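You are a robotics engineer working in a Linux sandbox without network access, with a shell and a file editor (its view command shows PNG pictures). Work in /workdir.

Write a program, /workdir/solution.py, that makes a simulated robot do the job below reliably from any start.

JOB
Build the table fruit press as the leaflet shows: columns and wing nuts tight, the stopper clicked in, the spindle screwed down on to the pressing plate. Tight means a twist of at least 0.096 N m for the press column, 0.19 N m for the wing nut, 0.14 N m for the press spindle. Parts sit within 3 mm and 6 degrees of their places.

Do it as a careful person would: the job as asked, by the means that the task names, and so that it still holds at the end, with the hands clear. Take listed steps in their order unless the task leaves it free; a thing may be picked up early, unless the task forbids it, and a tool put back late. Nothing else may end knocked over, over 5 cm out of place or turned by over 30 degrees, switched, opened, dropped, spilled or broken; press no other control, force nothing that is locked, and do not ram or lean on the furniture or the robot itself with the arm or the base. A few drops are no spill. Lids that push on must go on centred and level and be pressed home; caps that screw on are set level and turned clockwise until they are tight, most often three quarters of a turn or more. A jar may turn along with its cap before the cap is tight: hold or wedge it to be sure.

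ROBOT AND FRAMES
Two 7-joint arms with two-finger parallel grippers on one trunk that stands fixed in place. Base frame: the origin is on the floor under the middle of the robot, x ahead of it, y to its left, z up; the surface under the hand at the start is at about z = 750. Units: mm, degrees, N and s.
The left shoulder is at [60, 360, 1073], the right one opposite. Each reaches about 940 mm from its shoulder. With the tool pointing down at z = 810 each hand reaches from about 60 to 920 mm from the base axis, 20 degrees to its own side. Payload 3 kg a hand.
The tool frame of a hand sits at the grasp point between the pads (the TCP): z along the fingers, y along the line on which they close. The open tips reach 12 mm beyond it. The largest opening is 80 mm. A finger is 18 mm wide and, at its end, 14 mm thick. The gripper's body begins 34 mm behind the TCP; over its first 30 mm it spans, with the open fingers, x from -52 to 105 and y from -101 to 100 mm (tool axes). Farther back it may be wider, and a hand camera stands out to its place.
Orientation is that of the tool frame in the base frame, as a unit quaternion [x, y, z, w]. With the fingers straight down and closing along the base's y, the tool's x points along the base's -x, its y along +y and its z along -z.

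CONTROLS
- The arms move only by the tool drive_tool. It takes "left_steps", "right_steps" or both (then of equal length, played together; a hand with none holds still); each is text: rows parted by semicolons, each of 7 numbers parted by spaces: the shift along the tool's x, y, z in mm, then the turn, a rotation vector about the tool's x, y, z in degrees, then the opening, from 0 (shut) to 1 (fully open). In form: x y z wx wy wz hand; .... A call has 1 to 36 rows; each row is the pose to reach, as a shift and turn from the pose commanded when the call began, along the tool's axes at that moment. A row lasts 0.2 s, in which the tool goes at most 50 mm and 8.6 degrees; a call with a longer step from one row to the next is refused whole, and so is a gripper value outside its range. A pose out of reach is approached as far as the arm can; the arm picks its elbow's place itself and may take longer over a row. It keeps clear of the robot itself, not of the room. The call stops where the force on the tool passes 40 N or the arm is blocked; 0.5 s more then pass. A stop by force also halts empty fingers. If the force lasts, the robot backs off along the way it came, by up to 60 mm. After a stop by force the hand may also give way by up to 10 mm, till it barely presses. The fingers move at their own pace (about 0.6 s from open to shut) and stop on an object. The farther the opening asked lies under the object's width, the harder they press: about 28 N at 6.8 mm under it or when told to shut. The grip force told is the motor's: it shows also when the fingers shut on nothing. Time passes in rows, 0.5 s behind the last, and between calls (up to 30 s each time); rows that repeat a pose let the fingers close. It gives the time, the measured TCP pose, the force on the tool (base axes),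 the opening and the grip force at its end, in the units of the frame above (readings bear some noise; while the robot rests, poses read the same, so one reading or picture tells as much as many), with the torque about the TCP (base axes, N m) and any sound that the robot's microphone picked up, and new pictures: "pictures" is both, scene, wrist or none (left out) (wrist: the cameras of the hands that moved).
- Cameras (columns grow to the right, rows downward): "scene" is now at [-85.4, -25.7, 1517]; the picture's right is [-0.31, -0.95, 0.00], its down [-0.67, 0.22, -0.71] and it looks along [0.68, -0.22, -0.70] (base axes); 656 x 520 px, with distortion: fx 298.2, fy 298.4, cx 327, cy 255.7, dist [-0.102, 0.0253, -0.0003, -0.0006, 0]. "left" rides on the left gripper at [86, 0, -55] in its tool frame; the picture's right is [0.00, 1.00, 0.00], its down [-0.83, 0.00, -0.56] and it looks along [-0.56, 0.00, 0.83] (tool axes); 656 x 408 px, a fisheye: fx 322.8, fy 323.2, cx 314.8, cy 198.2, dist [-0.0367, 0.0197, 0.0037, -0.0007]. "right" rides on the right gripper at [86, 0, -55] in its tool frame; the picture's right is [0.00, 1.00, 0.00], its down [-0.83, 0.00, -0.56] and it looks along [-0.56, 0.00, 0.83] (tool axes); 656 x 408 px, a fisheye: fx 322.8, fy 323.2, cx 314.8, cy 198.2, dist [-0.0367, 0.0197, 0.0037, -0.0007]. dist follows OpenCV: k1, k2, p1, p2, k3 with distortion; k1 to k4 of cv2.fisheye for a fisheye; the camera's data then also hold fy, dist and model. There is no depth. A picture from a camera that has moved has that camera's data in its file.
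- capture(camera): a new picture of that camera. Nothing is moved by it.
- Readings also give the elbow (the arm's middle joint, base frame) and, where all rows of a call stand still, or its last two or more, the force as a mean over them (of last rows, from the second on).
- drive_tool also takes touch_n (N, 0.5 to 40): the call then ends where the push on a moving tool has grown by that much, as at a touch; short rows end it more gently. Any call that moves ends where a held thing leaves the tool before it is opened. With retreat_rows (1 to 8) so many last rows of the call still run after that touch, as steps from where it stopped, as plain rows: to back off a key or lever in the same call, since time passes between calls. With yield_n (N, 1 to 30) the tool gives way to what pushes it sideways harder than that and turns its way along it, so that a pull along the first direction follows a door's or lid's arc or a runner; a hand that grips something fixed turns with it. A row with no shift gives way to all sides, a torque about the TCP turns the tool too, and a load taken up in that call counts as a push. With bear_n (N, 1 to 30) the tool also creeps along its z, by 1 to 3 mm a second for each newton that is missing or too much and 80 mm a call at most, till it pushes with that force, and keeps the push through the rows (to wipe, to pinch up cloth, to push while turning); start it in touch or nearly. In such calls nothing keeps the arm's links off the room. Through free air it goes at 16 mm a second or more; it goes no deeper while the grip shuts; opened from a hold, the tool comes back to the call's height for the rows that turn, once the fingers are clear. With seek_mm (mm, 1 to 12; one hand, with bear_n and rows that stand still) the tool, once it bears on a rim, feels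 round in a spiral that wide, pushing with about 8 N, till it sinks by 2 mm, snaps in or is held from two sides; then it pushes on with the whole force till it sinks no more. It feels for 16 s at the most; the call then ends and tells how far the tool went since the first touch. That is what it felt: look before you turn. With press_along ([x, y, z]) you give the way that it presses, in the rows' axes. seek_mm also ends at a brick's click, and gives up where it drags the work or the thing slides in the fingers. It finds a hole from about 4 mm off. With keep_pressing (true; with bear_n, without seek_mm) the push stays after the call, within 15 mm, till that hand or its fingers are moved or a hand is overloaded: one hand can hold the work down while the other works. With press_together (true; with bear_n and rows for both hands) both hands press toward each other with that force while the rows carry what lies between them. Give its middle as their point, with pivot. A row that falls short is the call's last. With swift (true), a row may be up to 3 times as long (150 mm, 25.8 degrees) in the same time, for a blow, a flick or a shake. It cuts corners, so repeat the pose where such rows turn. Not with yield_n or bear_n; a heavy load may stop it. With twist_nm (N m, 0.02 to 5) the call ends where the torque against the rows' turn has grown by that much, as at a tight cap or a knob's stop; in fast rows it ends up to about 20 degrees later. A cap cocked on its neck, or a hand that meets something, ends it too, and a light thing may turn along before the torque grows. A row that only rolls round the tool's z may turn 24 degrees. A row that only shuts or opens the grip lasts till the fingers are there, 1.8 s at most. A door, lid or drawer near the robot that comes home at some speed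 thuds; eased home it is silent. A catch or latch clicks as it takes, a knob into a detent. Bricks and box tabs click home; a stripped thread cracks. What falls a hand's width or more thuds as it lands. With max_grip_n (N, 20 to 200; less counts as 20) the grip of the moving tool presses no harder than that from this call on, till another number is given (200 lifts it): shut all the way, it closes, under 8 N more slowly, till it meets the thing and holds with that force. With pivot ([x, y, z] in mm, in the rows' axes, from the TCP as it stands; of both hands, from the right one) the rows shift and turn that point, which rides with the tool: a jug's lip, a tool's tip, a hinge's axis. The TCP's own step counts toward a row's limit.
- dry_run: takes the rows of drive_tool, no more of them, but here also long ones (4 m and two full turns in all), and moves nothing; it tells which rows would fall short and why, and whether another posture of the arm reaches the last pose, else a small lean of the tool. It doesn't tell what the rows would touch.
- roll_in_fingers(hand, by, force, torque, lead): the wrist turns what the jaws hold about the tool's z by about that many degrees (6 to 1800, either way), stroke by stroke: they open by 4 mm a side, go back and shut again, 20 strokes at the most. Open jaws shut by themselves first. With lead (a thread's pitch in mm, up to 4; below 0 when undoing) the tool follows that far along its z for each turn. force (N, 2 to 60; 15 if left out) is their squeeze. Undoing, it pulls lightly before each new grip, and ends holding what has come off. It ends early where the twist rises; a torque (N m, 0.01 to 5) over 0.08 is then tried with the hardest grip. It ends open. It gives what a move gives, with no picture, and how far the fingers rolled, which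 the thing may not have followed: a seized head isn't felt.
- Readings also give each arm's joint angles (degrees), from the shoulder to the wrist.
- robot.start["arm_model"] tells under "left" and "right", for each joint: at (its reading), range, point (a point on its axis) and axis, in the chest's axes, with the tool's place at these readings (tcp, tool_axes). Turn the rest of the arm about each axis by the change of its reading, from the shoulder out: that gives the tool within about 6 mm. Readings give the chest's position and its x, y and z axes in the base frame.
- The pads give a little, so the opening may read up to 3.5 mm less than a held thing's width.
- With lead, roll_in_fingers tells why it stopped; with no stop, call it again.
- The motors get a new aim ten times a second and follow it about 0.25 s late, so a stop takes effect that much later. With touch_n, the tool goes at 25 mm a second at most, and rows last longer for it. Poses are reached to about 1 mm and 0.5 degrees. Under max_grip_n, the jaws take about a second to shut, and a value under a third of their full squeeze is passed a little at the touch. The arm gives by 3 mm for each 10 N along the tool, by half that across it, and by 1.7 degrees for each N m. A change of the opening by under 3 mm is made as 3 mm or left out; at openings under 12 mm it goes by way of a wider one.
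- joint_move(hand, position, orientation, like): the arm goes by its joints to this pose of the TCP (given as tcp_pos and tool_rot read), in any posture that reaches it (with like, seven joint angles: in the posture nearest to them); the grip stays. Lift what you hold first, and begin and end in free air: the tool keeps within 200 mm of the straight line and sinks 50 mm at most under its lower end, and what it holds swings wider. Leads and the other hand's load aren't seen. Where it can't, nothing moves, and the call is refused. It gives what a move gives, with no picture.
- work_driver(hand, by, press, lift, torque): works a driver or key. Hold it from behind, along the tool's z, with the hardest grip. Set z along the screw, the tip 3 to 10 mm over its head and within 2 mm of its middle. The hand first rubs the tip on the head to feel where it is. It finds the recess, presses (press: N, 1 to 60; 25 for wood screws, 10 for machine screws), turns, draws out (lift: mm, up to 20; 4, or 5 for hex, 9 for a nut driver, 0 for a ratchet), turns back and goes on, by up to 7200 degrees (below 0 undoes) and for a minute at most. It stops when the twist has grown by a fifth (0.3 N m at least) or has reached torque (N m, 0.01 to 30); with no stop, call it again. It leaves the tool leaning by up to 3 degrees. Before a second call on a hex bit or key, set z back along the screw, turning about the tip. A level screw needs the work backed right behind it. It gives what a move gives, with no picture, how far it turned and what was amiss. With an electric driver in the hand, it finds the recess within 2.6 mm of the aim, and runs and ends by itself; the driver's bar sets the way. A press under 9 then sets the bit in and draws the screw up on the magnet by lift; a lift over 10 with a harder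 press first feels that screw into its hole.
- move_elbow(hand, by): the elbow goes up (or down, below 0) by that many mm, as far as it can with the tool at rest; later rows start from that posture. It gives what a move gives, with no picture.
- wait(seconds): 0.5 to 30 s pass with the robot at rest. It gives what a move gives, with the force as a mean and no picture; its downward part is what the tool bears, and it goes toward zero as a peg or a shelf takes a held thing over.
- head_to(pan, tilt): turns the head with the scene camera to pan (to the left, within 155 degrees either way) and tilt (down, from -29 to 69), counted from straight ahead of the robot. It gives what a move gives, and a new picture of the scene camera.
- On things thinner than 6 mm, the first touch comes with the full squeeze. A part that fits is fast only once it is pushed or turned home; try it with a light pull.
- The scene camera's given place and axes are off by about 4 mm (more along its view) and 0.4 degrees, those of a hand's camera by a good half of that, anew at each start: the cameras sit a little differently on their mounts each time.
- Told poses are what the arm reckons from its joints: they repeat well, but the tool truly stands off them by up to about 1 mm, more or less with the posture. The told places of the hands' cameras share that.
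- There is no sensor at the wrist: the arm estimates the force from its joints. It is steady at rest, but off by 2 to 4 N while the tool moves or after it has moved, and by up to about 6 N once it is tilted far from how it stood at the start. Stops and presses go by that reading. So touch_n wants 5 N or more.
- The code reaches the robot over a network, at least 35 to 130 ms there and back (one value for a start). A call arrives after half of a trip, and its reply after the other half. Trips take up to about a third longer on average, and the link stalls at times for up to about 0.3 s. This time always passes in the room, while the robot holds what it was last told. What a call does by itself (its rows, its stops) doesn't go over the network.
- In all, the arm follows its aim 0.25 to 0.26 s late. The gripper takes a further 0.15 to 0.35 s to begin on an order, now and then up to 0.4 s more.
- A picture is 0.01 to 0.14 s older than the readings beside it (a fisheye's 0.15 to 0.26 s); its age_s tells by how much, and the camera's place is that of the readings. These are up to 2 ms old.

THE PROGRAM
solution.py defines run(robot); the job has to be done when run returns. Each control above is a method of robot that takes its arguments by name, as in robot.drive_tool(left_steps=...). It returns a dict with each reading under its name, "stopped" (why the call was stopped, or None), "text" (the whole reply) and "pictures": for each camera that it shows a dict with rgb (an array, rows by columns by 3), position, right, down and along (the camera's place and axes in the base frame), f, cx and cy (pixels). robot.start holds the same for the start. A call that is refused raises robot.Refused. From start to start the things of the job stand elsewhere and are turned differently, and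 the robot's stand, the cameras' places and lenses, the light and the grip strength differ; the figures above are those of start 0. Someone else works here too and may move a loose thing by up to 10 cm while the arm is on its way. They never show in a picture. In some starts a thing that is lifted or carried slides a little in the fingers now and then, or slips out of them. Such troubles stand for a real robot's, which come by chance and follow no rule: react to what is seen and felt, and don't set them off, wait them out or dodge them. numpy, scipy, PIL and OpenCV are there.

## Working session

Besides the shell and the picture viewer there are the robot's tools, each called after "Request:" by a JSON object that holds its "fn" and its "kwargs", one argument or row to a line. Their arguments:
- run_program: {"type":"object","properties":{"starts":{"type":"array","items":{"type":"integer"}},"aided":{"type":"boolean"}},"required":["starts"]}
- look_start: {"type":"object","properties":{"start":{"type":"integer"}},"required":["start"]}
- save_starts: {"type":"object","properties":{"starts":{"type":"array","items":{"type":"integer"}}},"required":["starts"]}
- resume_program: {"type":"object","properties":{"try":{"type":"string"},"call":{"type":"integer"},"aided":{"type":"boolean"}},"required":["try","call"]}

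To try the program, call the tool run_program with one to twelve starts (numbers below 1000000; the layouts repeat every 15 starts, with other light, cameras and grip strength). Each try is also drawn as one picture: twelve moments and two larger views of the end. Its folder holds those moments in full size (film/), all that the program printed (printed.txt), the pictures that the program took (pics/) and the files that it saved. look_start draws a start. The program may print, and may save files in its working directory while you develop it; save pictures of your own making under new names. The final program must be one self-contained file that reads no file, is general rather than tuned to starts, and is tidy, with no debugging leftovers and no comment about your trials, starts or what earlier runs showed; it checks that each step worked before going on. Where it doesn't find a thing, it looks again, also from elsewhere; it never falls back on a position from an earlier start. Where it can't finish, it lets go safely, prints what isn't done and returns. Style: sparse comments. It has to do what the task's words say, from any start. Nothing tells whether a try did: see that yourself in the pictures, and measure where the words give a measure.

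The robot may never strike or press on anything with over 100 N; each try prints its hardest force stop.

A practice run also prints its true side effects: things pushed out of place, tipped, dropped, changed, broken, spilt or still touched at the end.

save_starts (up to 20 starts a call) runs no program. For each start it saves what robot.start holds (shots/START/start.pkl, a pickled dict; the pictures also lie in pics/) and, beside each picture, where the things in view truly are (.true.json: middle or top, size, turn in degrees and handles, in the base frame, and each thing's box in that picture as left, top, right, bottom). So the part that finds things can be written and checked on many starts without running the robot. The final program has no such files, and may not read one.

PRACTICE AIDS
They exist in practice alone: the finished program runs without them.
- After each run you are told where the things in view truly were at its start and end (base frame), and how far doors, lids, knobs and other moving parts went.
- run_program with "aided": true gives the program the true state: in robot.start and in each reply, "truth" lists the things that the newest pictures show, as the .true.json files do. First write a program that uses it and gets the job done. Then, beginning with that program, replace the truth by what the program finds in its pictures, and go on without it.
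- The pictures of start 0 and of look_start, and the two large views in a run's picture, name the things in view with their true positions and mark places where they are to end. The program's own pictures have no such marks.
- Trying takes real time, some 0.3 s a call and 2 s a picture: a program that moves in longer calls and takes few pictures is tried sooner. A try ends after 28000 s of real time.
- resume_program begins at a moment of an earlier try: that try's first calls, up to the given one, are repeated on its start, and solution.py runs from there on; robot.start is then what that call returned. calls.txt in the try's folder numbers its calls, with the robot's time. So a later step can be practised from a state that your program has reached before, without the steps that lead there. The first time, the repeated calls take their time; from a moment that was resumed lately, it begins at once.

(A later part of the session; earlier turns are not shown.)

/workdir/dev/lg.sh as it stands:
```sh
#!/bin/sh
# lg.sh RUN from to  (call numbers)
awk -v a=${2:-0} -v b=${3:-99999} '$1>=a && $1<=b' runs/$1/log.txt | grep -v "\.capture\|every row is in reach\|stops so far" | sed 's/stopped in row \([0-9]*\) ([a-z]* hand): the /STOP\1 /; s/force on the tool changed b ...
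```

```bash
cd /workdir; W=210 sh dev/lg.sh 030_start405 118 215; cat dev/ev.py | head -30
```

```text
 118 147.4 LEG right c0.2 [613.7 -400.3 858.4] L0 Y45 -> seat[630.7 -314.5 898.1] L0 Y45 grip[0 0 97] w15.7 short0
 118 147.4 > pick column
 120 151.3 .r travel/go n13 [614.2 -400.5 893.1] L0 Y45 g28.1 F [-1 0 1] T-0.03 q [-5, 16, 0, 126, 0, 37, -49] 
 121 151.3 EV23 fit:pick COLUMN 0.00 [614.6 -399.1 761.4] t0.3 y0 d[0.9 1.2 0 ] r[0.3 0 0.1] 
 121 151.3 still True
 122 152.3 .r pick/lower_round n1 [614.9 -399.1 881.9] L0 Y45 g28.1 F [-1 1 1] T0.05 q [-4, 17, 0, 126, 0, 36, -49] 
 123 154.0 .r lower_round/feel n6 [614.5 -400.1 858.9] L0 Y45 g28.1 F [-1 2 1] T0.02 q [-5, 20, 0, 126, 0, 33, -49] 
 124 155.4 .r pick/shut n2 [614.5 -400.2 859 ] L0 Y45 g15.3 F [-1 2 1] T0.03 q [-5, 20, 0, 126, 0, 33, -49] 
 125 156.4 .r transfer/pick n2 [614.4 -400.2 883.8] L0 Y45 g6.9 F [-1 0 2] T-0.04 q [-5, 17, 0, 126, 0, 36, -49] 
 125 156.4 > put
 127 159.1 .r travel/go n10 [630.3 -314.7 922.4] L0 Y45 g7.3 F [-5 0 11] T-0.02 q [0, 15, 4, 122, -1, 42, -39] 
 128 159.1 EV24 see_load COLUMN 0.09 [630.8 -314.3 824.8] t0.1 y-135 d[0 0 0] r[0 0 0] 
 128 159.1 EV25 fit:see_load BASE 0.00 [629.4 -209.2 761.1] t0.0 y0 d[-0.1 -0.1 0 ] r[0 0 0.1] 
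 128 159.1 > enter
 129 160.0 .r enter/align n1 [630.4 -314.6 922.4] L0 Y45 g7.3 F [-8 -1 27] T-0.03 q [0, 15, 4, 122, -1, 42, -39] 
 130 160.8 .r enter/align n1 [630.2 -314.6 922.4] L0 Y45 g7.3 F [-1 -2 26] T0.01 q [0, 15, 4, 122, -1, 42, -39] 
 131 161.8 .r enter/feel n5 [630.4 -314.6 922.4] L0 Y45 g7.3 F [-4 0 3] T-0.01 q [0, 15, 4, 122, -1, 42, -39] STOP2 touch
 131 161.8 < enter False left 23.7
 132 162.9 .r transfer/put n3 [631.3 -314.6 926.3] L0 Y45 g7.3 F [-1 0 0] T0.03 q [0, 15, 4, 121, -1, 42, -39] 
 133 162.9 EV26 see_load COLUMN 0.04 [632.1 -314.1 828.7] t0.3 y-135 d[0 0 0] r[0 0 0] 
 133 162.9 EV27 fit:see_load BASE 0.00 [629.5 -209.4 761.1] t0.0 y0 d[-0.1 -0.3 0 ] r[0 0 0.1] 
 133 162.9 > enter
 134 164.3 .r enter/align n2 [632.5 -314.5 922.1] L0 Y45 g7.3 F [-5 0 23] T0.02 q [0, 15, 4, 121, -1, 42, -39] 
 135 165.0 .r enter/align n1 [630.5 -314.6 922.1] L1 Y45 g7.3 F [-1 2 20] T0.01 q [0, 15, 4, 122, -1, 41, -39] 
 136 166.1 .r enter/feel n5 [630.4 -314.6 922.1] L1 Y45 g7.3 F [-2 1 3] T0.02 q [0, 15, 4, 122, -1, 41, -39] STOP2 touch
 136 166.1 < enter False left 23.4
 137 167.3 .r transfer/put n3 [631 -314.7 925.5] L1 Y45 g7.3 F [-2 1 -0] T-0.02 q [0, 14, 4, 122, -1, 41, -39] 
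 138 167.3 EV28 see_load COLUMN 0.02 [610.2 -336.1 832.7] t18.7 y-135 d[-22.5 -22.3 4.8] r[-13.7 13.8 -0.1] 
 138 167.3 EV29 fit:see_load BASE 0.00 [629.5 -209.3 761.1] t0.0 y0 d[0 -0.2 0 ] r[0 0 0] 
 139 169.0 .r transfer/put n5 [630.4 -316.3 929.8] L20 Y45 g7.3 F [-4 1 0] T-0.05 q [-9, 11, 12, 131, 26, 24, -64] 
 140 169.0 EV30 see_load COLUMN 0.02 [619.6 -326.6 826.7] t10.0 y-135 d[-34.6 -34.4 -11.5] r[-21.2 21.2 0.1] 
 140 169.0 EV31 fit:see_load BASE 0.00 [629.5 -209.1 761.1] t0.0 y0 d[-0.1 0 0 ] r[0 0 0] 
 141 170.6 .r transfer/put n4 [628.3 -317.2 930.2] L30 Y45 g7.3 F [-6 0 1] T-0.16 q [-16, 11, 20, 133, 51, 19, -87] 
 142 170.6 EV32 see_load COLUMN 0.02 [633.7 -312.6 820.2] t3.1 y-135 d[-29.9 -29.9 -25.8] r[-19 19.1 -0.1] 
 142 170.6 EV33 fit:see_load BASE 0.00 [629.6 -209.1 761.1] t0.0 y0 d[0 0 -0] r[0 0 -0.1] 
 143 172.0 .r transfer/put n3 [630.7 -314.6 930.3] L28 Y45 g7.3 F [-2 3 -0] T-0.03 q [-14, 11, 19, 133, 45, 19, -81] 
 143 172.0 > enter
 144 172.8 .r enter/align n1 [630.2 -314.1 922.9] L28 Y45 g7.3 F [-2 3 3] T-0.07 q [-14, 12, 19, 133, 45, 19, -82] 
 145 173.5 .r enter/align n1 [630 -314.2 923 ] L28 Y45 g7.3 F [7 7 -1] T-0.05 q [-14, 12, 19, 133, 45, 19, -82] 
 146 174.6 .r enter/feel n5 [630 -314.2 923 ] L28 Y45 g7.3 F [2 3 1] T-0.03 q [-14, 12, 19, 133, 45, 19, -82] STOP2 touch
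 147 180.1 .r enter/bear n4 [630.3 -314.1 922.9] L28 Y45 g7.3 F [-2 1 1] T-0.03 q [-14, 12, 19, 133, 45, 19, -81] stopped in row 4 (right hand): it sank and bears again, or is held from two sides; the commanded
 148 180.8 .r enter/align n1 [630.1 -314.3 925 ] L27 Y45 g7.3 F [0 2 -1] T-0.08 q [-13, 12, 18, 133, 44, 19, -80] 
 149 181.6 .r enter/align n1 [628.6 -314.5 925.5] L27 Y45 g7.3 F [2 2 -2] T-0.06 q [-14, 11, 19, 133, 44, 19, -81] 
 150 182.7 .r enter/feel n5 [628.5 -315 923.1] L27 Y45 g7.3 F [-1 1 0] T-0.04 q [-14, 12, 19, 133, 44, 19, -81] STOP3 touch
 151 199.9 .r enter/bear n4 [630.1 -314.5 922.7] L27 Y44 g7.3 F [-4 2 8] T-0.07 q [-13, 12, 18, 133, 42, 19, -79] 
 151 199.9 TEXT the right tool went since the first touch: [1.9, 0.4, -0.3]
 151 199.9 < enter False left 11.3
 152 201.1 .r transfer/put n3 [630.7 -314.1 927.9] L27 Y45 g7.3 F [-3 -1 -2] T0.00 q [-13, 11, 18, 132, 42, 20, -79] 
 152 201.1 PRINT column: it does not go in
 152 201.1 > lay_down
 152 201.1 > put
 154 204.8 .r travel/go n14 [538.6 -480.6 889.5] L28 Y30 g7.3 F [0 1 0] T-0.11 q [-19, 6, 7, 144, 65, 19, -104] 
 155 204.8 EV34 see_load COLUMN 0.09 [541.1 -479.5 782.2] t0.5 y-150 d[-36.9 -21.7 -20.9] r[-13.7 23.3 -0.1] 
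 155 204.8 EV35 fit:see_load BOARD 0.00 [628.5 -209.3 761.4] t0.0 y0 d[-0.2 1 0 ] r[0 0 0.3] 
 156 206.2 .r lay_down/put n3 [538.7 -480.4 889.9] L27 Y30 g7.3 F [0 1 2] T-0.12 q [-19, 6, 6, 144, 63, 19, -102] 
 157 206.2 EV36 see_load COLUMN 0.09 [542.4 -478.5 783.2] t1.4 y-150 d[-34.9 -20.5 -19.9] r[-12.9 22 -0.1] 
 157 206.2 EV37 fit:see_load BOARD 0.00 [628.7 -209.4 761.4] t0.0 y0 d[0 0.9 0 ] r[0 0 0.2] 
 158 207.6 .r lay_down/put n3 [539.1 -479.9 890.4] L26 Y30 g7.3 F [1 1 1] T-0.09 q [-19, 6, 6, 144, 60, 19, -99] 
 159 207.6 EV38 see_load COLUMN 0.09 [541.3 -478.7 782.6] t0.4 y-150 d[-35.1 -20.4 -20.2] r[-12.8 22.1 0 ] 
 159 207.6 EV39 fit:see_load BOARD 0.00 [628.5 -209.1 761.4] t0.0 y0 d[-0.1 1.2 0 ] r[0 0 0.3] 
 159 207.6 > enter
 160 208.6 .r enter/align n1 [539.1 -480.5 882.7] L26 Y30 g7.3 F [1 2 8] T-0.02 q [-19, 7, 6, 143, 61, 18, -100] 
 161 209.3 .r enter/align n1 [538.6 -480.4 882.7] L26 Y30 g7.3 F [0 1 8] T-0.11 q [-19, 7, 6, 143, 62, 18, -100] 
 162 210.3 .r enter/feel n4 [538.4 -480.4 882.6] L26 Y30 g7.3 F [-1 1 2] T-0.20 q [-19, 7, 6, 143, 61, 18, -100] STOP2 touch
 163 227.5 .r enter/bear n4 [539.1 -482.2 882.4] L26 Y29 g7.3 F [1 4 7] T-0.16 q [-19, 8, 6, 143, 62, 18, -101] 
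 163 227.5 TEXT the right tool went since the first touch: [0.7, -2.0, -0.3]
 164 228.3 .r enter/align n1 [538.7 -482.5 883.2] L26 Y30 g7.3 F [1 4 -2] T-0.14 q [-19, 7, 6, 143, 61, 19, -100] 
 165 229.0 .r enter/align n1 [538.9 -482.2 883.5] L26 Y30 g7.3 F [0 3 -3] T-0.17 q [-19, 7, 6, 143, 60, 19, -100] 
 166 230.1 .r enter/feel n5 [538.8 -481.3 882.4] L25 Y30 g7.3 F [0 2 -0] T-0.12 q [-19, 7, 6, 143, 61, 18, -100] STOP2 touch
 167 247.3 .r enter/bear n4 [539.1 -483.7 882.1] L26 Y29 g7.4 F [-2 4 9] T-0.02 q [-19, 8, 6, 143, 62, 19, -100] 
 167 247.3 TEXT the right tool went since the first touch: [0.2, -1.9, -0.3]
 167 247.3 < enter False left 12.9
 168 248.4 .r lay_down/put n3 [539 -483.7 882.5] L26 Y30 g7.3 F [-1 4 -1] T-0.05 q [-19, 8, 5, 143, 60, 19, -99] 
 169 248.4 EV40 see_load COLUMN 0.04 [533.5 -485.5 772.9] t4.5 y-150 d[-41.6 -24.1 -21.7] r[-15.1 25.9 0.3] 
 169 248.4 EV41 fit:see_load BOARD 0.00 [628.7 -209.1 761.4] t0.0 y0 d[0 1.2 0 ] r[0 0 0.3] 
 170 249.8 .r lay_down/put n3 [537.8 -482.9 890.9] L30 Y30 g7.3 F [-1 0 -1] T-0.01 q [-20, 6, 7, 144, 71, 19, -110] 
 171 249.8 EV42 see_load COLUMN 0.04 [539.8 -483.4 793.7] t0.9 y-150 d[-41 -23.7 -12.7] r[-14.9 26 -0.4] 
 171 249.8 EV43 fit:see_load BOARD 0.00 [628.7 -208.9 761.4] t0.0 y0 d[0 1.4 0 ] r[0 0 0.3] 
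 172 251.2 .r lay_down/put n3 [538.4 -482 892.6] L30 Y30 g7.3 F [-1 0 -1] T-0.06 q [-20, 6, 7, 144, 70, 19, -109] 
 173 251.2 EV44 see_load COLUMN 0.04 [542.6 -481.1 788.4] t1.5 y-150 d[-38.6 -22.8 -19.7] r[-14.4 24.6 -0.4] 
 173 251.2 EV45 fit:see_load BOARD 0.00 [628.6 -209 761.4] t0.0 y0 d[-0.1 1.3 0 ] r[0 0 0.3] 
 174 252.6 .r lay_down/put n3 [538.6 -481.7 894.5] L28 Y31 g7.3 F [-1 0 -1] T-0.08 q [-20, 6, 7, 144, 66, 19, -105] 
 174 252.6 > enter
 175 253.5 .r enter/align n2 [539.2 -482.8 890 ] L29 Y31 g7.3 F [-2 2 27] T-0.04 q [-20, 7, 7, 143, 68, 19, -107] 
 176 254.3 .r enter/align n1 [537.9 -480.5 889.9] L29 Y31 g7.3 F [-1 -2 25] T-0.03 q [-20, 6, 7, 144, 69, 18, -108] 
 177 255.3 .r enter/feel n4 [538.5 -481 889.7] L29 Y30 g7.3 F [-1 2 3] T-0.07 q [-19, 6, 7, 144, 69, 18, -108] STOP2 touch
 177 255.3 < enter False left 24.1
 178 256.5 .r lay_down/put n3 [538.5 -481.2 893.3] L29 Y31 g7.3 F [-1 0 0] T-0.17 q [-19, 6, 7, 144, 68, 18, -107] 
 179 256.5 EV46 see_load COLUMN 0.02 [547.8 -478.5 786.4] t4.7 y-150 d[-32.3 -19.3 -21.4] r[-12.1 20.7 -0.5] 
 179 256.5 EV47 fit:see_load BOARD 0.00 [628.6 -209.3 761.4] t0.0 y0 d[-0.1 1 0 ] r[0 0 0.3] 
 180 257.9 .r lay_down/put n3 [539.7 -482.7 892.9] L24 Y30 g7.3 F [0 0 -0] T-0.13 q [-18, 6, 5, 144, 55, 18, -94] 
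 181 257.9 EV48 see_load COLUMN 0.02 [539.9 -484.1 785.6] t1.5 y-150 d[-35.2 -20.8 -18.5] r[-12.8 22 -0.3] 
 181 257.9 EV49 fit:see_load BOARD 0.00 [628.5 -208.9 761.4] t0.0 y0 d[-0.1 1.4 0 ] r[0 0 0.2] 
 181 257.9 > enter
 182 259.0 .r enter/align n1 [539.1 -483.9 889.3] L26 Y30 g7.3 F [-4 0 26] T-0.14 q [-19, 7, 6, 144, 60, 18, -99] 
 183 259.7 .r enter/align n1 [538.7 -480.9 889.4] L25 Y30 g7.3 F [-3 -4 24] T-0.08 q [-18, 6, 6, 144, 60, 17, -99] 
 184 260.8 .r enter/feel n4 [538.7 -480.6 889.3] L26 Y30 g7.3 F [-3 1 2] T-0.13 q [-18, 6, 6, 144, 61, 17, -100] STOP2 touch
 184 260.8 < enter False left 20.6
 185 261.9 .r lay_down/put n3 [538.9 -480.7 892.9] L25 Y30 g7.3 F [-2 1 -1] T-0.08 q [-18, 6, 6, 144, 59, 17, -98] 
 185 261.9 PRINT column, while laying it down: it does not go in
 185 261.9 > lay_down
 185 261.9 > put
 187 264.2 .r travel/go n7 [539.5 -481.8 889 ] L26 Y30 g7.3 F [-3 2 7] T0.01 q [-19, 7, 6, 144, 60, 18, -99] 
 188 264.2 EV50 see_load COLUMN 0.09 [537.7 -484.7 785.3] t3.0 y-150 d[-39.4 -23 -15.9] r[-14.3 24.7 -0.4] 
 188 264.2 EV51 fit:see_load BOARD 0.00 [628.5 -209.4 761.4] t0.0 y0 d[-0.2 0.9 0 ] r[0 0 0.3] 
 189 265.6 .r lay_down/put n3 [538 -483.1 888.8] L28 Y31 g7.3 F [-2 -1 4] T0.05 q [-20, 6, 7, 143, 67, 19, -106] 
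 190 265.6 EV52 see_load COLUMN 0.09 [578.5 -459.9 803.1] t28.3 y-149 d[0 0 0] r[0 0 0] 
 190 265.6 EV53 fit:see_load BOARD 0.00 [628.8 -209.1 761.4] t0.0 y0 d[0.2 1.2 0 ] r[0 0 0.3] 
 191 267.8 .r lay_down/put n7 [540.3 -480.8 898.9] L0 Y30 g7.3 F [0 0 -0] T0.12 q [-9, 7, -4, 138, 0, 33, -44] 
 192 267.8 EV54 see_load COLUMN 0.09 [500.3 -504.9 813.7] t29.9 y-150 d[-40.9 -23.9 12.4] r[-15.2 25.9 -0.2] 
 192 267.8 EV55 fit:see_load BOARD 0.00 [628.7 -209.3 761.4] t0.0 y0 d[0.1 1 0 ] r[0 0 0.2] 
 193 270.0 .r lay_down/put n7 [539 -482.1 908.9] L29 Y30 g7.3 F [-1 1 0] T-0.09 q [-17, 3, 3, 144, 65, 21, -103] 
 193 270.0 > enter
 194 271.2 .r enter/align n3 [539.7 -481.2 880.3] L30 Y30 g7.4 F [-2 5 30] T0.02 q [-18, 8, 4, 142, 74, 20, -113] 
 195 271.9 .r enter/align n1 [538.5 -480.7 880.5] L31 Y30 g7.4 F [-1 4 30] T-0.05 q [-18, 8, 5, 143, 75, 19, -114] 
 196 272.9 .r enter/feel n4 [538.7 -481.1 878.6] L30 Y30 g7.3 F [-2 3 -2] T-0.06 q [-18, 8, 4, 142, 74, 20, -113] STOP2 touch
 196 272.9 < enter False left 20.0
 197 274.1 .r lay_down/put n3 [539.2 -481.6 883.2] L30 Y30 g7.3 F [-3 2 -2] T-0.21 q [-18, 7, 4, 143, 73, 20, -112] 
 198 274.1 EV56 see_load COLUMN 0.04 [552 -474.6 774.4] t7.7 y-150 d[-30.1 -17.6 -24.6] r[-11.3 19.4 -0.1] 
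 198 274.1 EV57 fit:see_load BOARD 0.00 [628.8 -209.2 761.4] t0.0 y0 d[0.1 1.1 0 ] r[0 0 0.3] 
 199 275.7 .r lay_down/put n4 [542.2 -481 890.6] L23 Y30 g7.3 F [-2 1 -1] T-0.29 q [-15, 6, 2, 143, 52, 19, -91] 
 200 275.7 EV58 see_load COLUMN 0.04 [542.5 -481.1 780.7] t0.9 y-150 d[-33.3 -19.4 -20.3] r[-12.1 20.8 -0.1] 
 200 275.7 EV59 fit:see_load BOARD 0.00 [628.5 -209.2 761.4] t0.0 y0 d[-0.2 1.1 0 ] r[0 0 0.3] 
 200 275.7 > enter
 201 276.7 .r enter/align n1 [540.7 -481.8 886.5] L24 Y30 g7.3 F [0 1 6] T-0.12 q [-15, 7, 3, 143, 57, 18, -97] 
 202 277.5 .r enter/align n1 [537.8 -481.2 886.4] L25 Y30 g7.3 F [2 0 5] T-0.11 q [-16, 7, 3, 144, 59, 18, -98] 
 203 278.4 .r enter/feel n4 [536.8 -480.4 885.5] L24 Y30 g7.3 F [0 0 -0] T-0.06 q [-15, 7, 3, 144, 58, 18, -97] STOP2 touch
 204 279.2 .r enter/align n1 [537.5 -480.8 888.8] L24 Y30 g7.3 F [-1 1 0] T-0.14 q [-15, 6, 2, 144, 56, 19, -95] 
 205 280.0 .r enter/align n1 [538.6 -480.9 888.3] L24 Y30 g7.3 F [-1 1 0] T-0.11 q [-15, 6, 2, 144, 56, 19, -95] 
 206 281.1 .r enter/feel n6 [538.9 -480 886.4] L24 Y30 g7.3 F [-1 0 1] T-0.06 q [-15, 7, 3, 144, 56, 18, -95] STOP3 touch
 206 281.1 < enter False left 15.2
 207 282.2 .r lay_down/put n3 [538.7 -480.2 890.1] L24 Y30 g7.3 F [-1 1 -0] T-0.06 q [-15, 6, 2, 144, 55, 19, -94] 
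 208 282.2 EV60 see_load COLUMN 0.02 [533.7 -483.4 786 ] t4.6 y-150 d[-39.6 -23.2 -15 ] r[-14.4 24.6 -0.1] 
 208 282.2 EV61 fit:see_load BOARD 0.00 [628.7 -209.1 761.4] t0.0 y0 d[0.1 1.2 0 ] r[0 0 0.3] 
 209 283.6 .r lay_down/put n3 [537.9 -480.7 890.6] L28 Y30 g7.3 F [-1 0 -1] T-0.10 q [-17, 6, 4, 144, 66, 20, -105] 
 210 283.6 EV62 see_load COLUMN 0.02 [536.8 -481 793.4] t1.8 y-150 d[-41.1 -24 -11.4] r[-15.1 25.9 0.1] 
 210 283.6 EV63 fit:see_load BOARD 0.00 [628.6 -209.4 761.4] t0.0 y0 d[-0.1 0.9 0 ] r[0 0 0.3] 
 211 285.1 .r lay_down/put n3 [537.7 -480.8 890.8] L30 Y30 g7.3 F [-1 0 -0] T-0.06 q [-17, 6, 4, 143, 70, 21, -109] 
 212 285.1 EV64 see_load COLUMN 0.02 [545.7 -475.6 787.9] t4.6 y-150 d[-34.4 -20 -18.6] r[-12.8 22 0.1] 
 212 285.1 EV65 fit:see_load BOARD 0.00 [628.5 -209.3 761.4] t0.0 y0 d[-0.2 1 0 ] r[0 0 0.3] 
 213 286.4 .r lay_down/put n3 [538.4 -480.7 891.6] L25 Y30 g7.3 F [-2 0 -0] T0.06 q [-16, 6, 3, 144, 59, 19, -98] 
 213 286.4 > enter
 214 287.4 .r enter/align n2 [538.7 -481.5 886.3] L26 Y30 g7.3 F [-2 2 26] T0.06 q [-16, 7, 3, 143, 61, 19, -100] 
 215 288.4 .r enter/feel n4 [538.4 -482.3 886.2] L26 Y30 g7.3 F [-2 1 3] T-0.02 q [-16, 7, 3, 143, 61, 19, -100] STOP2 touch
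 215 288.4 < enter False left 21.5
"""python3 dev/ev.py RUN EV[:r] ...  -> /tmp/ev.png ; red = start pose, cyan = result"""
import sys,pickle,re,os
sys.path.insert(0,'/workdir/dev')
from dl import *
def folder(r): return glob.glob('/workdir/runs/%s'%r)[0]
def pics(r):
    d=folder(r); caps=[int(l.split()[0]) for l in open(d+'/log.txt') if ' .capture ' in l or ' head_to' in l]
    fs=sorted(f for f in glob.glob(d+'/pics/*.png') if not os.path.basename(f).startswith('000_'))
    fs.sort(key=lambda f:int(os.path.basename(f).split('_')[0]))
    return dict(zip(caps,fs))
def events(r): return pickle.load(open(folder(r)+'/events.pkl','rb'))
def unpack(r,k):
    e=events(r)[k]; P=pics(r); views=[]
    for n,side,pose,gap in e['views']:
        if side=='scene': continue
        v=View(camlib.load(P[n]),np.eye(4),gap); v.pose=pose; v.n=n; views.append(v)
    return e,getattr(sol,e['shape']),views,[Thing(getattr(sol,s),p) for s,p in e['things']]
def tile(v,shape,poses,things,at,r,size=330):
    rp=r*323/norm(at-v.eye); s=size/2/rp; o=v.project(np.array(at,float))-rp
    im=cv2.warpAffine(np.float32(v.rgb),np.float32([[s,0,-o[0]*s],[0,s,-o[1]*s]]),(size,size),flags=cv2.INTER_CUBIC)
    im=np.ascontiguousarray((255*np.clip(im/255,0,1)**.8).astype(np.uint8))
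    for pose,col in poses:
        if pose is None: continue
        b=v.blockers(things,carry(pose,shape.middle),shape.radius)
        Pp,T,L=v.outline(shape,pose,b)
        for p,q in zip(v.project(Pp-T*.4),v.project(Pp+T*.4)):
            cv2.line(im,tuple(((p-o)*s*16).astype(int)),tuple(((q-o)*s*16).astype(int)),col,1,cv2.LINE_AA,4)
    return im
def save(ims,cols=4,f='/tmp/ev.png'):
    h=max(i.shape[0] for i in ims); w=max(i.shape[1] for i in ims); rows=-(-len(ims)//cols); out=np.zeros((rows*h,min(cols,len(ims))*w,3),np.uint8)
```

```bash
cd /workdir; cat src/20_shapes.py; cat src/35_world.py
```

```text
# ---------------------------------------------------------------- shapes

def placed(edges, pose):
    vectors = (edges[:, 3:12].reshape(-1, 3) @ pose[:3, :3].T).reshape(-1, 9)
    return np.c_[carry(pose, edges[:, :3]), vectors, edges[:, 12:]]


def prism(outline, low, high, pose=np.eye(4), smooth=False, hollow=False, seen=True, hard=True):
    """A convex solid: its face planes and points along its edges.

    An edge point is a row of place, direction, two face normals, sharpness and length.
    """
    ring = np.c_[np.array(outline, float), np.zeros(len(outline))]
    sides = np.roll(ring, -1, 0) - ring
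    normals = np.cross(sides, Z) / norm(sides, axis=1)[:, None]
    facing = -normals if hollow else normals
    spacing = 3 if seen else 8
    rows = []

    def edge(start, way, one, two, sharp, bulge=False):
        count = max(1, round(norm(way) / spacing))
        for k in range(count):
            point, along = start + way * (k + 0.5) / count, way / norm(way)
            if bulge:
                point[:2] *= norm(start[:2]) / norm(point[:2])
                along = np.cross(Z, point) / norm(point[:2])
            rows.append([*point, *along, *one, *two, sharp, norm(way) / count])

    for k, corner in enumerate(ring):
        edge(corner + low * Z, sides[k], facing[k], -Z, True, smooth)
        edge(corner + high * Z, sides[k], facing[k], Z, True, smooth)
        if not hollow:
            edge(corner + low * Z, (high - low) * Z, facing[k - 1], facing[k], not smooth)
    planes = np.r_[np.c_[normals, -(normals * ring).sum(1)], [[0, 0, -1, low], [0, 0, 1, -high]]]
    planes = planes[np.arange(18) % len(planes)] @ inverse(pose)
    return dict(edges=placed(np.array(rows), pose), planes=planes, seen=seen, hard=hard and not hollow)


def block(x0, x1, y0, y1, z0, z1, pose=np.eye(4), **how):
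    return prism([(x0, y0), (x1, y0), (x1, y1), (x0, y1)], z0, z1, pose, **how)


def rod(radius, low, high, x=0, y=0, rot=np.eye(3), z=0, **how):
    outline = [radius * heading(a)[:2] for a in np.arange(16) * 22.5]
    return prism(outline, low, high, frame((x, y, z), rot), smooth=True, **how)


def tube(inner, outer, low, high):
    """A ring: round edges for the eye, straight pieces for what it hides and blocks."""
    a, b = heading(-15)[:2], heading(15)[:2]
    corner = min(1.04 * inner, outer - 1.5)
    pieces = [prism([corner * a, outer * a, outer * b, corner * b], low, high, frame(rot=turn(Z, 30 * k)), seen=False)
              for k in range(12)]
    return [rod(outer, low, high, hard=False), rod(inner, low, high, hollow=True), *pieces]


def lathe(*profile):
    """The outline, for the eye alone, of a smooth body with these radii at these heights."""
    points = np.array([(radius, 0, z) for radius, z in profile], float)
    ways = np.diff(points, axis=0)
    normals, lengths = unit(np.cross(Y, ways)), norm(ways, axis=1)
    rows = [[*point, *Y, *one, *two, 0, 0.39 * point[0]] for point, one, two in zip(points[1:], normals, normals[1:])]
    for point, way, normal, length, count in zip(points, ways, normals, lengths, np.ceil(lengths / 3)):
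        rows += [[*(point + way * share), *unit(way), *turn(Z, -11.25) @ normal, *turn(Z, 11.25) @ normal, 0, length / count]
                 for share in (np.arange(count) + 0.5) / count]
    edges = [placed(np.array(rows), frame(rot=turn(Z, 22.5 * k))) for k in range(16)]
    return dict(edges=np.concatenate(edges), seen=True, hard=False)


class Shape:
    def __init__(self, *solids):
        hard = [solid for solid in solids if solid['hard']]
        self.edges = np.concatenate([solid['edges'] for solid in solids if solid['seen']] or [np.zeros((0, 14))])
        self.planes = np.array([solid['planes'] for solid in hard])
        self.pieces = [solid['edges'][:, :3] for solid in hard]
        self.points = np.concatenate(self.pieces)
        self.middle = (self.points.min(0) + self.points.max(0)) / 2
        self.radius = norm(self.points - self.middle, axis=1).max()


class Thing:
    def __init__(self, shape, pose):
        self.shape = shape
        self.pose = self.first_pose = pose

    @property
    def middle(self):
        return carry(self.pose, self.shape.middle)


# Sizes are those of the kit. Parts have their origin at the foot, with z up as they are mounted.
SIDEWAYS = turn(X, 90)
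POCKETS = [frame(50 * heading(36 * k), turn(Z, 36 * k)) for k in range(10)]
SLOTS = [frame((x, 188 + 46 * k, 4)) for k in range(5) for x in (-78, -22)]
WING = [(7, 1.5), (19.4, 13), (18.7, 20.4), (12, 20.2), (7, 9)]

BASE = Shape(
    *tube(82, 85, 18, 40), *tube(42, 59.6, 24, 40), rod(82, 18, 24, seen=False),
    *[block(-4.6, 4.6, -11.6, 11.6, 24, 40, pocket, hollow=True) for pocket in POCKETS],
    *[block(-69.7, 69.7, y - 13.5, y + 13.5, 0, 17.6) for y in (-105, 105)],
    *[block(-15.4, 15.4, y - 18.5, y + 18.5, 17.6, 35.4) for y in (-102.6, 102.6)],
    *[rod(3.8, 35.4, 49.5, 0, y) for y in (-105, 105)],
    rod(10, 23, 24.5, -71), rod(5.3, 24, 24.5, -71, hollow=True))
BOARD = Shape(
    block(-140, 190, -410, 410, -12, 0),
    block(-102, -78, -202, -178, 0, 12.3), rod(5, 0, 12.3, -90, -190, hollow=True),
    block(-33.3, 3.3, -323.3, -286.7, 0, 26), rod(6.2, 0, 26, -15, -305, hollow=True),
    *[rod(3.5, 0, 8, x, y) for x, y in ((-90, -270), (-90, -340), (-15, -190), (50, -190))],
    *[block(135, 165, y - 5, y + 5, 0, 10) for y in (-50, 50)],
    *[block(x - 6, x + 6, y - 14.7, y + 14.7, 0, 8.7) for x in (-77, 77) for y in (-105, 105)],
    *[block(-49.5, 49.5, y - 6, y + 6, 0, 8.7) for y in (-127, 127)],
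    block(-89.6, -10.4, 170, 390, 0, 17.5),
    *[block(-4.8, 4.8, -12, 12, 0, 13.5, slot, hollow=True) for slot in SLOTS])
LABEL = Shape(block(-133, -111, -55, 55, 0, 0.3))
TABLE = Shape(block(0, 825, -618, 618, -5, 0))
LEAFLET = Shape(block(0, 4, -210, 210, 3, 301, frame(rot=turn(Y, 29))))

STOPPER = Shape(rod(4.7, 0, 7), rod(7.7, 7, 25), rod(9, 25, 37), rod(7.6, 38.3, 38.4))
COLUMN = Shape(rod(8, 0, 97), rod(4, 97, 127))
SLAT = Shape(block(-4.3, 4.3, -11.5, 11.5, 0, 84.5))
HOOP = Shape(rod(58.2, 0, 18.8, hard=False), rod(46.4, 16, 18.8, hollow=True), *tube(46.4, 60, 0, 18.8)[2:],
             block(58.2, 77, -6.6, 6.6, 0, 19), block(-77, -58.2, -6.6, 6.6, 0, 19))
PLATE = Shape(rod(40.5, 0, 12), rod(14, 12, 98.5))
BAR = Shape(block(-15, 15, -120, 120, 0, 18), rod(13, 18, 22), rod(6.5, 0, 22, hollow=True),
            *[rod(4.5, 0, 18, 0, y, hollow=True) for y in (-105, 105)])
NUT = Shape(rod(8.3, 0, 10.1), rod(4, 0, 10.1, hollow=True),
            *[prism(WING, -1.75, 1.75, frame(rot=turn(Z, a) @ SIDEWAYS)) for a in (0, 180)])
SPINDLE = Shape(lathe((0, -1), (2, -0.6), (3.7, 0.6), (4.6, 2.4), (4.85, 4), (4.85, 62.6)), rod(2.5, -1, 2, seen=False),
                rod(5.2, 2, 62.6, seen=False), rod(9.8, 62.6, 79), rod(4.85, -41.5, 41.5, rot=turn(Y, 90), z=71.7))

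FINGER = Shape(block(-9, 9, 0, 14, -7, 12, seen=False),
               prism([(0, -7), (14, -7), (26, -25), (26, -34), (8, -34)][::-1], -10, 10,
                     frame(rot=np.array([Y, Z, X]).T), seen=False))
PAD = Shape(block(-8.7, 8.7, 0, 9.3, -6.3, 8.8), block(8.6, 8.7, 9.3, 14.2, -6, 9))
PAD.edges = PAD.edges[(PAD.edges[:, 1] > 2) & ((PAD.edges[:, 1] < 9) | (PAD.edges[:, 0] > 8.65) & (PAD.edges[:, 5] > 0.9))]
PALM = Shape(block(-22, 22, -102, 102, -100, -33, seen=False), block(-54, -22, -20, 20, -86, -43, seen=False))
CAMERA = Shape(block(70, 110, -17, 17, -84, -45, seen=False), block(22, 70, -15, 15, -100, -72, seen=False))
LENS = frame((86, 0, -55), np.array([[0, -0.8265, -0.563], [1, 0, 0], [0, -0.563, 0.8265]]))


def fingers(gap):
    return [frame(gap / 2 * y, np.array([X, y, Z])) for y in (Y, -Y)]


# ---------------------------------------------------------------- the kit

MOST_LEAN = 63


class Grip:
    """Where the middle of the pads meets a part. With no `axis` they may close from any side of it.

    A `rough` grip serves only to lay the part down elsewhere. Where the axis slopes by less than `level` degrees,
    the pads close level instead. The fingers may lean by `lean` degrees.
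    """

    def __init__(self, point, axis, width, cost=0.0, rough=False, level=0, lean=MOST_LEAN):
        self.point, self.axis, self.width = np.array(point, float), axis, width
        self.cost, self.rough, self.level, self.lean = cost, rough, level, lean


class Thread:
    """How far a part sinks and turns till it is tight, and the way of the fingers between strokes.

    `loose` is the twist that the wrist may read while the part runs freely; a stroke stops at `limit`.
    """

    def __init__(self, travel, degrees, loose, limit, stroke, opening, lift=0):
        self.travel, self.degrees, self.loose, self.limit = travel, degrees, loose, limit
        self.stroke, self.opening, self.lift = stroke, opening, lift

    def sunk(self, turned):
        return self.travel * min(1, turned / self.degrees)


class Kind:
    """A kind of part.

    `rests` are the ways in which it can lie, each with the turn after which it looks the same. `seats` are its
    places on the base and `stands` those on the board, each with the depth by which it enters them.
    """

    def __init__(self, name, shape, rests, grips, seats, stands=(), rounded=False, thread=None, least=0.24):
        self.name, self.shape, self.rests, self.grips = name, shape, rests, grips
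        self.seats, self.stands, self.rounded, self.thread, self.least = seats, stands, rounded, thread, least
        self.travel = thread.travel if thread else 0


class Part(Thing):
    """A part; its pose is None while it is held or lost. `hints` are poses in which it may have been left."""

    def __init__(self, kind, pose=None):
        super().__init__(kind.shape, pose)
        self.kind, self.in_stand = kind, pose is not None
        self.seat, self.proof, self.fast, self.done, self.tries = None, 0, False, False, 0
        self.last_seen, self.doubted, self.hints, self.views = None, np.zeros(3), [], []


LEVEL = np.eye(3)
PINS = [frame((x, y, 0)) for x, y in ((-15, -190), (50, -190), (-90, -270), (-90, -340))]
RISERS = frame((150, 0, 10))
KINDS = {kind.name: kind for kind in (
    Kind('stopper', STOPPER, [(turn(X, 86), 360), (turn(X, 180), 0)],
         [Grip((0, 0, 31.5), None, 17.5), Grip((0, 0, 34), None, 17.5, 0.4), Grip((0, 0, 36), None, 17.5, 1.2),
          Grip((0, 0, 24), None, 17, 1, rough=True), Grip((0, 0, 13), None, 15.4, 1, rough=True),
          Grip((0, 0, 19.2), Z, 38.4, 2, rough=True)],
         seats=[(frame((-71, 0, 18.5)), 5.8)], stands=[(frame((-90, -190, 5.3)), 7)], rounded=True),
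    Kind('column', COLUMN, [(LEVEL, 0), (SIDEWAYS, 360)],
         [Grip((0, 0, 94), None, 15.7), Grip((0, 0, 75), None, 15.7, rough=True)],
         seats=[(frame((0, y, 40)), 9.5) for y in (-105, 105)], stands=[(pin, 8) for pin in PINS],
         rounded=True, thread=Thread(4, 1050, 0.06, 0.25, 270, 25), least=0.18),
    Kind('slat', SLAT, [(turn(Y, 90), 180), (SIDEWAYS, 180), (LEVEL, 180)],
         [Grip((0, 0, 78), X, 8.4)] + [Grip((0, 0, z), axis, width, (92 - z) / 20, rough=True)
                                       for z in (76, 66, 44) for axis, width in ((X, 8.4), (Y, 22.6))],
         seats=[(moved(pocket, 24 * Z), 16) for pocket in POCKETS], stands=[(slot, 13.5) for slot in SLOTS], least=0.34),
    Kind('hoop', HOOP, [(LEVEL, 180)],
         [Grip((x, 0, 13), Y, 13.6) for x in (-70, 70)]
         + [Grip(53 * heading(a) + 13 * Z, heading(a), 15.5, 2, rough=True) for a in (45, 90, 135, 225, 270, 315)],
         seats=[(frame((0, 0, 93)), 16)], least=0.3),
    Kind('plate', PLATE, [(LEVEL, 0), (turn(X, 107), 360)],
         [Grip((0, 0, 84), None, 27.8), Grip((0, 0, 90), None, 27.8, 0.5), Grip((0, 0, 55), None, 27.8, 1, rough=True)],
         seats=[(frame((0, 0, 24)), 16)], rounded=True, least=0.3),
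    Kind('bar', BAR, [(LEVEL, 180), (turn(Y, 90), 360)],
         [Grip((0, 0, 13), X, 30), Grip((0, 25, 9), Z, 18, 2, rough=True)]
         + [Grip((0, y, 13), X, 30, abs(y) / 30, rough=abs(y) > 80) for y in (-100, -72, 72, 100)],
         seats=[(frame((0, 0, 133)), 30)], least=0.4),
    Kind('nut', NUT, [(LEVEL, 180), (turn(X, 124), 360), *[(SIDEWAYS @ turn(Z, a), 360) for a in (-19, 19)]],
         [Grip((0, 0, 10.7), Y, 16.1), Grip((0, 0, 14.5), X, 38.4, 1, rough=True, level=11)]
         + [Grip((x, 0, 11), turn(Y, -1.3 * x) @ X, 27.5, rough=True, level=30, lean=10) for x in (-5.5, 5.5)]
         + [Grip((x, 0, 17), Y, 3.5, 3, rough=True) for x in (-18.5, 18.5)],
         seats=[(frame((0, y, 157.7)), 5.3) for y in (-105, 105)], thread=Thread(6.7, 2190, 0.22, 0.45, 180, 51)),
    Kind('spindle', SPINDLE, [(turn(X, 86), 360), (turn(X, 180), 180)],
         [Grip((0, 0, 72), Y, 19.5)] + [Grip((0, 0, z), None, 11.5, (44 - z) / 9, rough=True) for z in (44, 38, 28, 18)]
         + [Grip((x, 0, 71.7), axis, 9.6, 3, rough=True) for x in (-28, 28) for axis in (Y, Z)],
         seats=[(frame((0, 0, 136)), 19)], stands=[(frame((-15, -305, 2)), 24)],
         thread=Thread(13, 1400, 0.18, 0.45, 180, 32, 22), least=0.28))}


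# ---------------------------------------------------------------- the table top

@functools.lru_cache(48)
def footprint(shape, pose_bytes):
    """The top of a shape, in tenths of a millimetre, as pieces of a height map."""
    pose, patches = np.frombuffer(pose_bytes).reshape(4, 4), []
    for points, planes in zip(shape.pieces, shape.planes @ inverse(pose)):
        cells = carry(pose, points)[:, :2] - Relief.CORNER
        low = np.clip(cells.min(0) - 5, 0, Relief.SIZE).astype(int)
        high = np.clip(cells.max(0) + 6, 0, Relief.SIZE).astype(int)
        x, y = (np.arange(low[k], high[k], dtype=np.float32) + Relief.CORNER[k] for k in (0, 1))
        top, bottom = np.inf, -np.inf
        for a, b, c, d in np.unique(planes, axis=0).tolist():
            level = -(a * x[:, None] + b * y + d) / (c if abs(c) > 1e-4 else 1e-4)
            top, bottom = (np.minimum(top, level), bottom) if c > -1e-4 else (top, np.maximum(bottom, level))
        patches.append((np.s_[low[0]:high[0], low[1]:high[1]], np.where(top >= bottom, 10 * top + 0.5, 0).astype(np.int16)))
    return patches


class Relief:
    """A height map of things, which can be read with the things widened or narrowed."""
    CORNER, SIZE = (370, -920), (830, 1640)

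    def __init__(self, things):
        self.maps = {0: np.zeros(self.SIZE, np.int16)}
        for thing in things:
            for cells, top in footprint(thing.shape, thing.pose.tobytes()):
                np.maximum(self.maps[0][cells], top, out=self.maps[0][cells])

    def height(self, points, widen=0):
        if widen not in self.maps:
            form = cv2.MORPH_ELLIPSE if abs(widen) < 10 else cv2.MORPH_RECT
            kernel = cv2.getStructuringElement(form, (2 * abs(widen) + 1,) * 2)
            self.maps[widen] = (cv2.dilate if widen > 0 else cv2.erode)(self.maps[0], kernel)
        x, y = (np.clip(points[..., k] - (self.CORNER[k] - 0.5), 0, self.SIZE[k] - 1).astype(np.int32) for k in (0, 1))
        return self.maps[widen].take(x * self.SIZE[1] + y) * np.float32(0.1)

    def rise(self, points, widen=0):
        """How far the points have to rise to be clear."""
        return (self.height(points, widen) - points[..., 2]).max(-1)


def oddness(views, table, skipped, points):
    """How thickly unexplained edges lie about each point, in the views that show it against the table."""
    levels = [np.full(len(points), np.nan)]
    for view in views:
        uv, distance = view.project(points), norm(points - view.eye, axis=1)
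        bare = view.cover(table, 0) & ~view.hidden & ~view.cover(skipped, 2)
        shown = view.inside(uv, 12) & bare[view.cell(uv)] & (distance < 480)
        dense = cv2.GaussianBlur((view.strange & bare).astype(np.float32), (0, 0), 9)
        levels.append(np.where(shown, np.minimum(dense[view.cell(uv)], 0.1), np.nan))
    count = np.isfinite(levels).sum(0)
    return (np.nansum(np.sqrt(levels), 0) / (count + 0.5)) ** 2


def attitudes(kind, at, ground, odd):
    """How a part may be turned that rests near a point; if `odd`, when it leans on something."""
    if odd:
        return [turn(Z, yaw) @ turn(X, lean) @ turn(Z, roll) for yaw in range(0, 360, 15) for lean in range(18, 163, 18)
                for roll in range(0, 1 if kind.rounded else 180, 45)]
    radius, leans = kind.shape.radius, [LEVEL]
    around = np.array([heading(a) for a in range(0, 360, 30)])
    slope = np.clip(ground.height(at + 0.8 * radius * around), at[2] - 14, at[2] + 14) @ around
    if norm(slope) > 8:
        leans += [turn(unit(np.cross(slope, Z)), share * np.degrees(12 / radius)) for share in (0.4, 0.8, 1.2)]
    return [lean @ turn(Z, yaw) @ rest for rest, period in kind.rests for lean in leans for yaw in range(0, max(period, 1), 12)]


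def guesses(shape, at, rots, views, ground):
    """For each attitude, the likeliest pose near a point with the shape on the ground; the best first."""
    step = 1.2 + shape.radius / 17
    shifts, found = grid(*[step * np.arange(-7, 8)] * 2), []
    for rot in rots:
        pose = frame(at - rot @ shape.middle, rot)
        points = carry(pose, shape.points[::len(shape.points) // 80 + 1])
        rise = ground.rise(points + shifts[:, None], -3)
        scores = sweep(shape, moved(pose, np.median(rise) * Z), shifts + np.outer(rise - np.median(rise), Z), views, 0.7 * step)
        best = scores.argmax()
        found.append((scores[best], moved(pose, shifts[best] + rise[best] * Z)))
    return sorted(found, key=lambda guess: -guess[0])


def anneal(shape, pose, views, ground):
    """The likeliest pose near this one with the shape on the ground, leaning or not, by a shrinking cloud of tries."""
    chance, scatter = np.random.default_rng(0), np.diag([4.0, 4, 1, 11, 11, 8]) ** 2
    for blur in np.geomspace(2 + shape.radius / 30, 0.5, 16):
        changes, middle = chance.multivariate_normal(np.zeros(6), scatter, 400), carry(pose, shape.middle)
        rise = ground.rise(displaced(carry(pose, shape.points[::len(shape.points) // 250 + 1]), changes, middle), -1)
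        changes[:, 2] += rise - np.clip(rise, -2, 1.5)
        best = changes[np.argsort(-sweep(shape, pose, changes, views, blur, 200))[:40]]
        scatter = (scatter + best.T @ best / len(best)) / 2
        pose = frame(middle) @ nudge(best.mean(0)) @ frame(-middle) @ pose
    return pose


def nearest_rest(kind, rest, down):
    """A way to rest, spun about the part's axis to come nearest to how it rests now."""
    return max((rest @ turn(Z, a) for a in range(0, 360, 3 if kind.rounded else 180)), key=lambda rot: -rot[2] @ down)


def rested(kind, pose, ground):
    """The nearest pose in which a part lies on level ground."""
    down = downward(pose)
    rest = max((nearest_rest(kind, rest, down) for rest, _ in kind.rests), key=lambda rot: -rot[2] @ down)
    pose = spun(pose, between(-rest[2], down), 1, kind.shape.middle)
    return moved(pose, ground.rise(carry(pose, kind.shape.points), -2) * Z)


def settle(kind, pose, views, things, spread, rough=True):
    """Fits a part. Gives the agreement and the pose."""
    shape = kind.shape
    pivot = frame(carry(pose, shape.middle), turn(Z, bearing(pose[:3, 2])))
    if rough:
        pose = fit(shape, pose, views, things, spread, pivot, (7, 5, 4, 3))
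        if not kind.rounded and tilt(pose) < 30:
            pose = slide(shape, [spun(pose, Z, a) for a in range(0, 180, 5)], np.zeros((1, 3)), views, 1.2)
    pose = fit(shape, pose, views, things, spread, pivot, (4, 3, 2, 2) if rough else (2, 2))
    taken = any(norm(carry(pose, shape.middle) - thing.middle) < 9 for thing in things if thing.shape is shape)
    return 0 if taken else agreement(shape, pose, views, things), pose


def propped(shape, pose, things):
    """Whether a shape touches something that stands above the ground under it."""
    points = carry(pose, shape.points)
    heights = Relief(things).height(points, 2)
    return ((heights > points[:, 2] - 1.5) & (heights > heights.min() + 2)).any()


def polish(kind, pose, views, things, ground):
    """Fits a part as lying level and, in doubt, as leaning."""
    shape = kind.shape
    best = settle(kind, rested(kind, pose, ground), views, things, (4, 4, 0.01, 4 if shape is SPINDLE else 0.01, 0.01, 10))
    if best[0] < kind.least + 0.05 or shape is SPINDLE or np.ptp(ground.height(carry(best[1], shape.points))) > 1:
        for start in (pose, best[1]):
            score, found = settle(kind, anneal(shape, start, views, ground), views, things, (2, 2, 2, 3, 3, 3), False)
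            price = 0.01 if shape is SPINDLE else 0.04 if propped(shape, found, things) else 0.15
            best = best_of([best, (score - price, found)])
    score, pose = best
    rise = ground.rise(carry(pose, shape.points), -2)
    return score * (ground.height(carry(pose, shape.middle)) > 0), moved(pose, rise * Z) if abs(rise) < 2.5 else pose


def oddities(views, things, ground, shape, near):
    """The places where unexplained edges lie thickest, on all the table or near a point."""
    points = grid(np.arange(380, 1150, 5), np.arange(-890, 690, 5))
    points[:, 2] = ground.height(points, 6)
    points = points[(points[:, 2] > 0) & (Relief([t for t in things if t.shape is LEAFLET]).height(points, 12) == 0)]
    if near is not None:
        points = points[norm((points - near)[:, :2], axis=1) < 160]
    skipped = [thing for thing in things if isinstance(thing, Part) and (near is None or not thing.done)]
    heat, found = oddness(views, [thing for thing in things if thing.shape is TABLE], skipped, points + 8 * Z), []
    while len(found) < 14 and heat.max(initial=0) > 0.004:
        at = points[heat.argmax()]
        for _ in range(3):
            close = norm((points - at)[:, :2], axis=1) < 1.2 * shape.radius
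            at = heat[close] ** 2 @ points[close] / (heat[close] ** 2).sum()
        heat[heat.argmax()] = 0
        heat[norm((points - at)[:, :2], axis=1) < 8 + 0.6 * shape.radius] = 0
        found.append(np.r_[at[:2], ground.height(at)])
    return found


def locate(kind, views, things, near=None, hints=()):
    """How well the views show a part that is not among the things, and in which pose."""
    for view in views:
        view.explain(things)
    shape, best = kind.shape, (0, None)
    ground = Relief([thing for thing in things if not isinstance(thing, Part) or thing.done])
    for hint in hints:
        sunk = ground.rise(carry(hint, shape.points), -2)
        if abs(sunk) > 3:
            best = best_of([best, settle(kind, hint, views, things, (1.5, 1.5, 1, 2, 2, 4))])
        if sunk <= 3:
            best = best_of([best, polish(kind, hint, views, things, ground)])
    peaks = oddities(views, things, ground, shape, near)
    likeliest = [] if near is None else peaks[:2] + sorted(peaks[2:], key=lambda at: norm(at - near))[:1]
    for at, odd in [(at, False) for at in peaks] + [(at, True) for at in likeliest]:
        if best[0] > kind.least + 0.09:
            break
        sharp = sorted((view for view in views if view.shows(at + 8 * Z)), key=lambda view: norm(view.eye - at))[:4]
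        for score, pose in guesses(shape, at, attitudes(kind, at, ground, odd), sharp, ground)[:3]:
            if score > 0.5 * kind.least and best[0] < kind.least + 0.15:
                best = best_of([best, polish(kind, pose, sharp, things, ground)])
    return best
```

```bash
cd /workdir; python3 dev/ev.py 030_start405 23:70 24:70 26:70 28:70 && echo ok
```

```text
ok
```

View /tmp/ev.png

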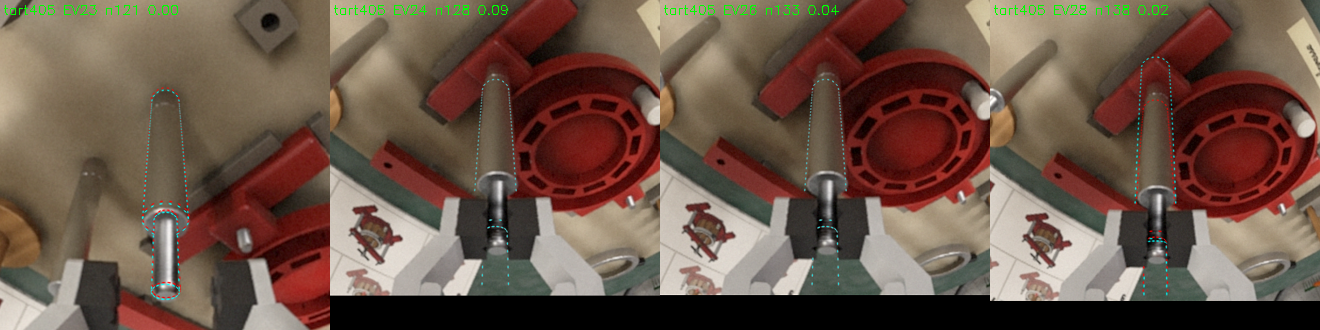

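```bash
cd /workdir; grep -n "def slid(" -A32 src/30_vision.py; grep -n "^ *12[4-7] " runs/030_start405/log.txt | cut -c1-400; grep -n "^12[3-7]\b" runs/030_start405/calls.txt | cut -c1-300
```

```text
293:def slid(shape, pose, pads, view, price):
294-    """Where a held part is now. It counts as slid down, or as swung, only if that explains the view better by a price."""
295-    steepness, side = view.steepness(), unit(np.cross(pads[:3, 1], Z))
296-    down, steps = np.cross(pads[:3, 1], side), grid(np.arange(-1.5, 1.6, 0.5), np.arange(-1.5, 13.1, 0.5))
297-    sinks = steps[:, 1] * (steps[:, 1] > 2)
298-    blockers, found = view.blockers([], carry(pose, shape.middle), shape.radius + 15), []
299-    for angle in np.arange(-30, 31, 1.5):
300-        swung = spun(pads, Y, angle) @ inverse(pads) @ pose
301-        points, directions, lengths = view.outline(shape, swung, blockers, 400)
302-        uv, normals, scale = view.across(points, directions)
303-        telling = np.hypot(*[dot(view.project(points + way) - uv, normals) for way in (side, down)])
304-        weights = lengths * scale * np.minimum(telling / 1.2, 1) ** 2
305-        uv = view.project(points + (steps @ np.array([side, down, Z]))[:, None])
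306-        scores = ((steepness[(view.bin(normals), *view.cell(uv))] - 0.3) * view.inside(uv)) @ weights / (weights.sum() + 30)
307-        scores -= price * (2 if abs(angle) > 2 else sinks > 0)
308-        found.append((scores.max(), moved(swung if abs(angle) > 2 else pose, sinks[scores.argmax()] * down)))
309-    return best_of(found)[1]
310-
311-
312-def red_disc(view, height):
313-    """Where a picture shows a red disc like the press's tray near that height, and how clearly."""
314-    xs, ys = np.arange(350, 1050, 5), np.arange(-650, 650, 5)
315-    points = grid(xs, ys) + height * Z
316-    uv = view.project(points)
317-    red, green, blue = view.rgb[view.cell(uv)].T
318-    shown = view.inside(uv) & ((points - view.eye) @ view.pose[:3, 2] > 0)
319-    mask = ((red > 1.7 * green + 5) & (red > 1.5 * blue) & shown).reshape(len(xs), len(ys)).astype(np.float32)
320-    radius = 5 * norm(np.mgrid[-26:27, -26:27], axis=0)
321-    disc, ring = radius < 85, (radius > 100) & (radius < 130)
322-    score = cv2.filter2D(mask, -1, disc / disc.sum() - 0.5 * ring / ring.sum())
323-    return points[score.argmax()], score.max()
324-
325-
185: 124  155.4   .r pick/shut n2 [ 614.5 -400.2  859. ] L0 Y45 g15.3 F [-1.  2.  1.] T0.03 q [-5, 20, 0, 126, 0, 33, -49]   
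186: 125  156.4   .r transfer/pick n2 [ 614.4 -400.2  883.8] L0 Y45 g6.9 F [-1.  0.  2.] T-0.04 q [-5, 17, 0, 126, 0, 36, -49]   
187: 125  156.4 > put
188: 126  156.4   .dry right every row is in reach
189: 127  159.1   .r travel/go n10 [ 630.3 -314.7  922.4] L0 Y45 g7.3 F [-5.  0. 11.] T-0.02 q [0, 15, 4, 122, -1, 42, -39]   
123:123 154.0 s drive_tool
124:124 155.4 s drive_tool
125:125 156.4 s drive_tool
126:126 156.5 s dry_run
127:127 159.1 s drive_tool
```

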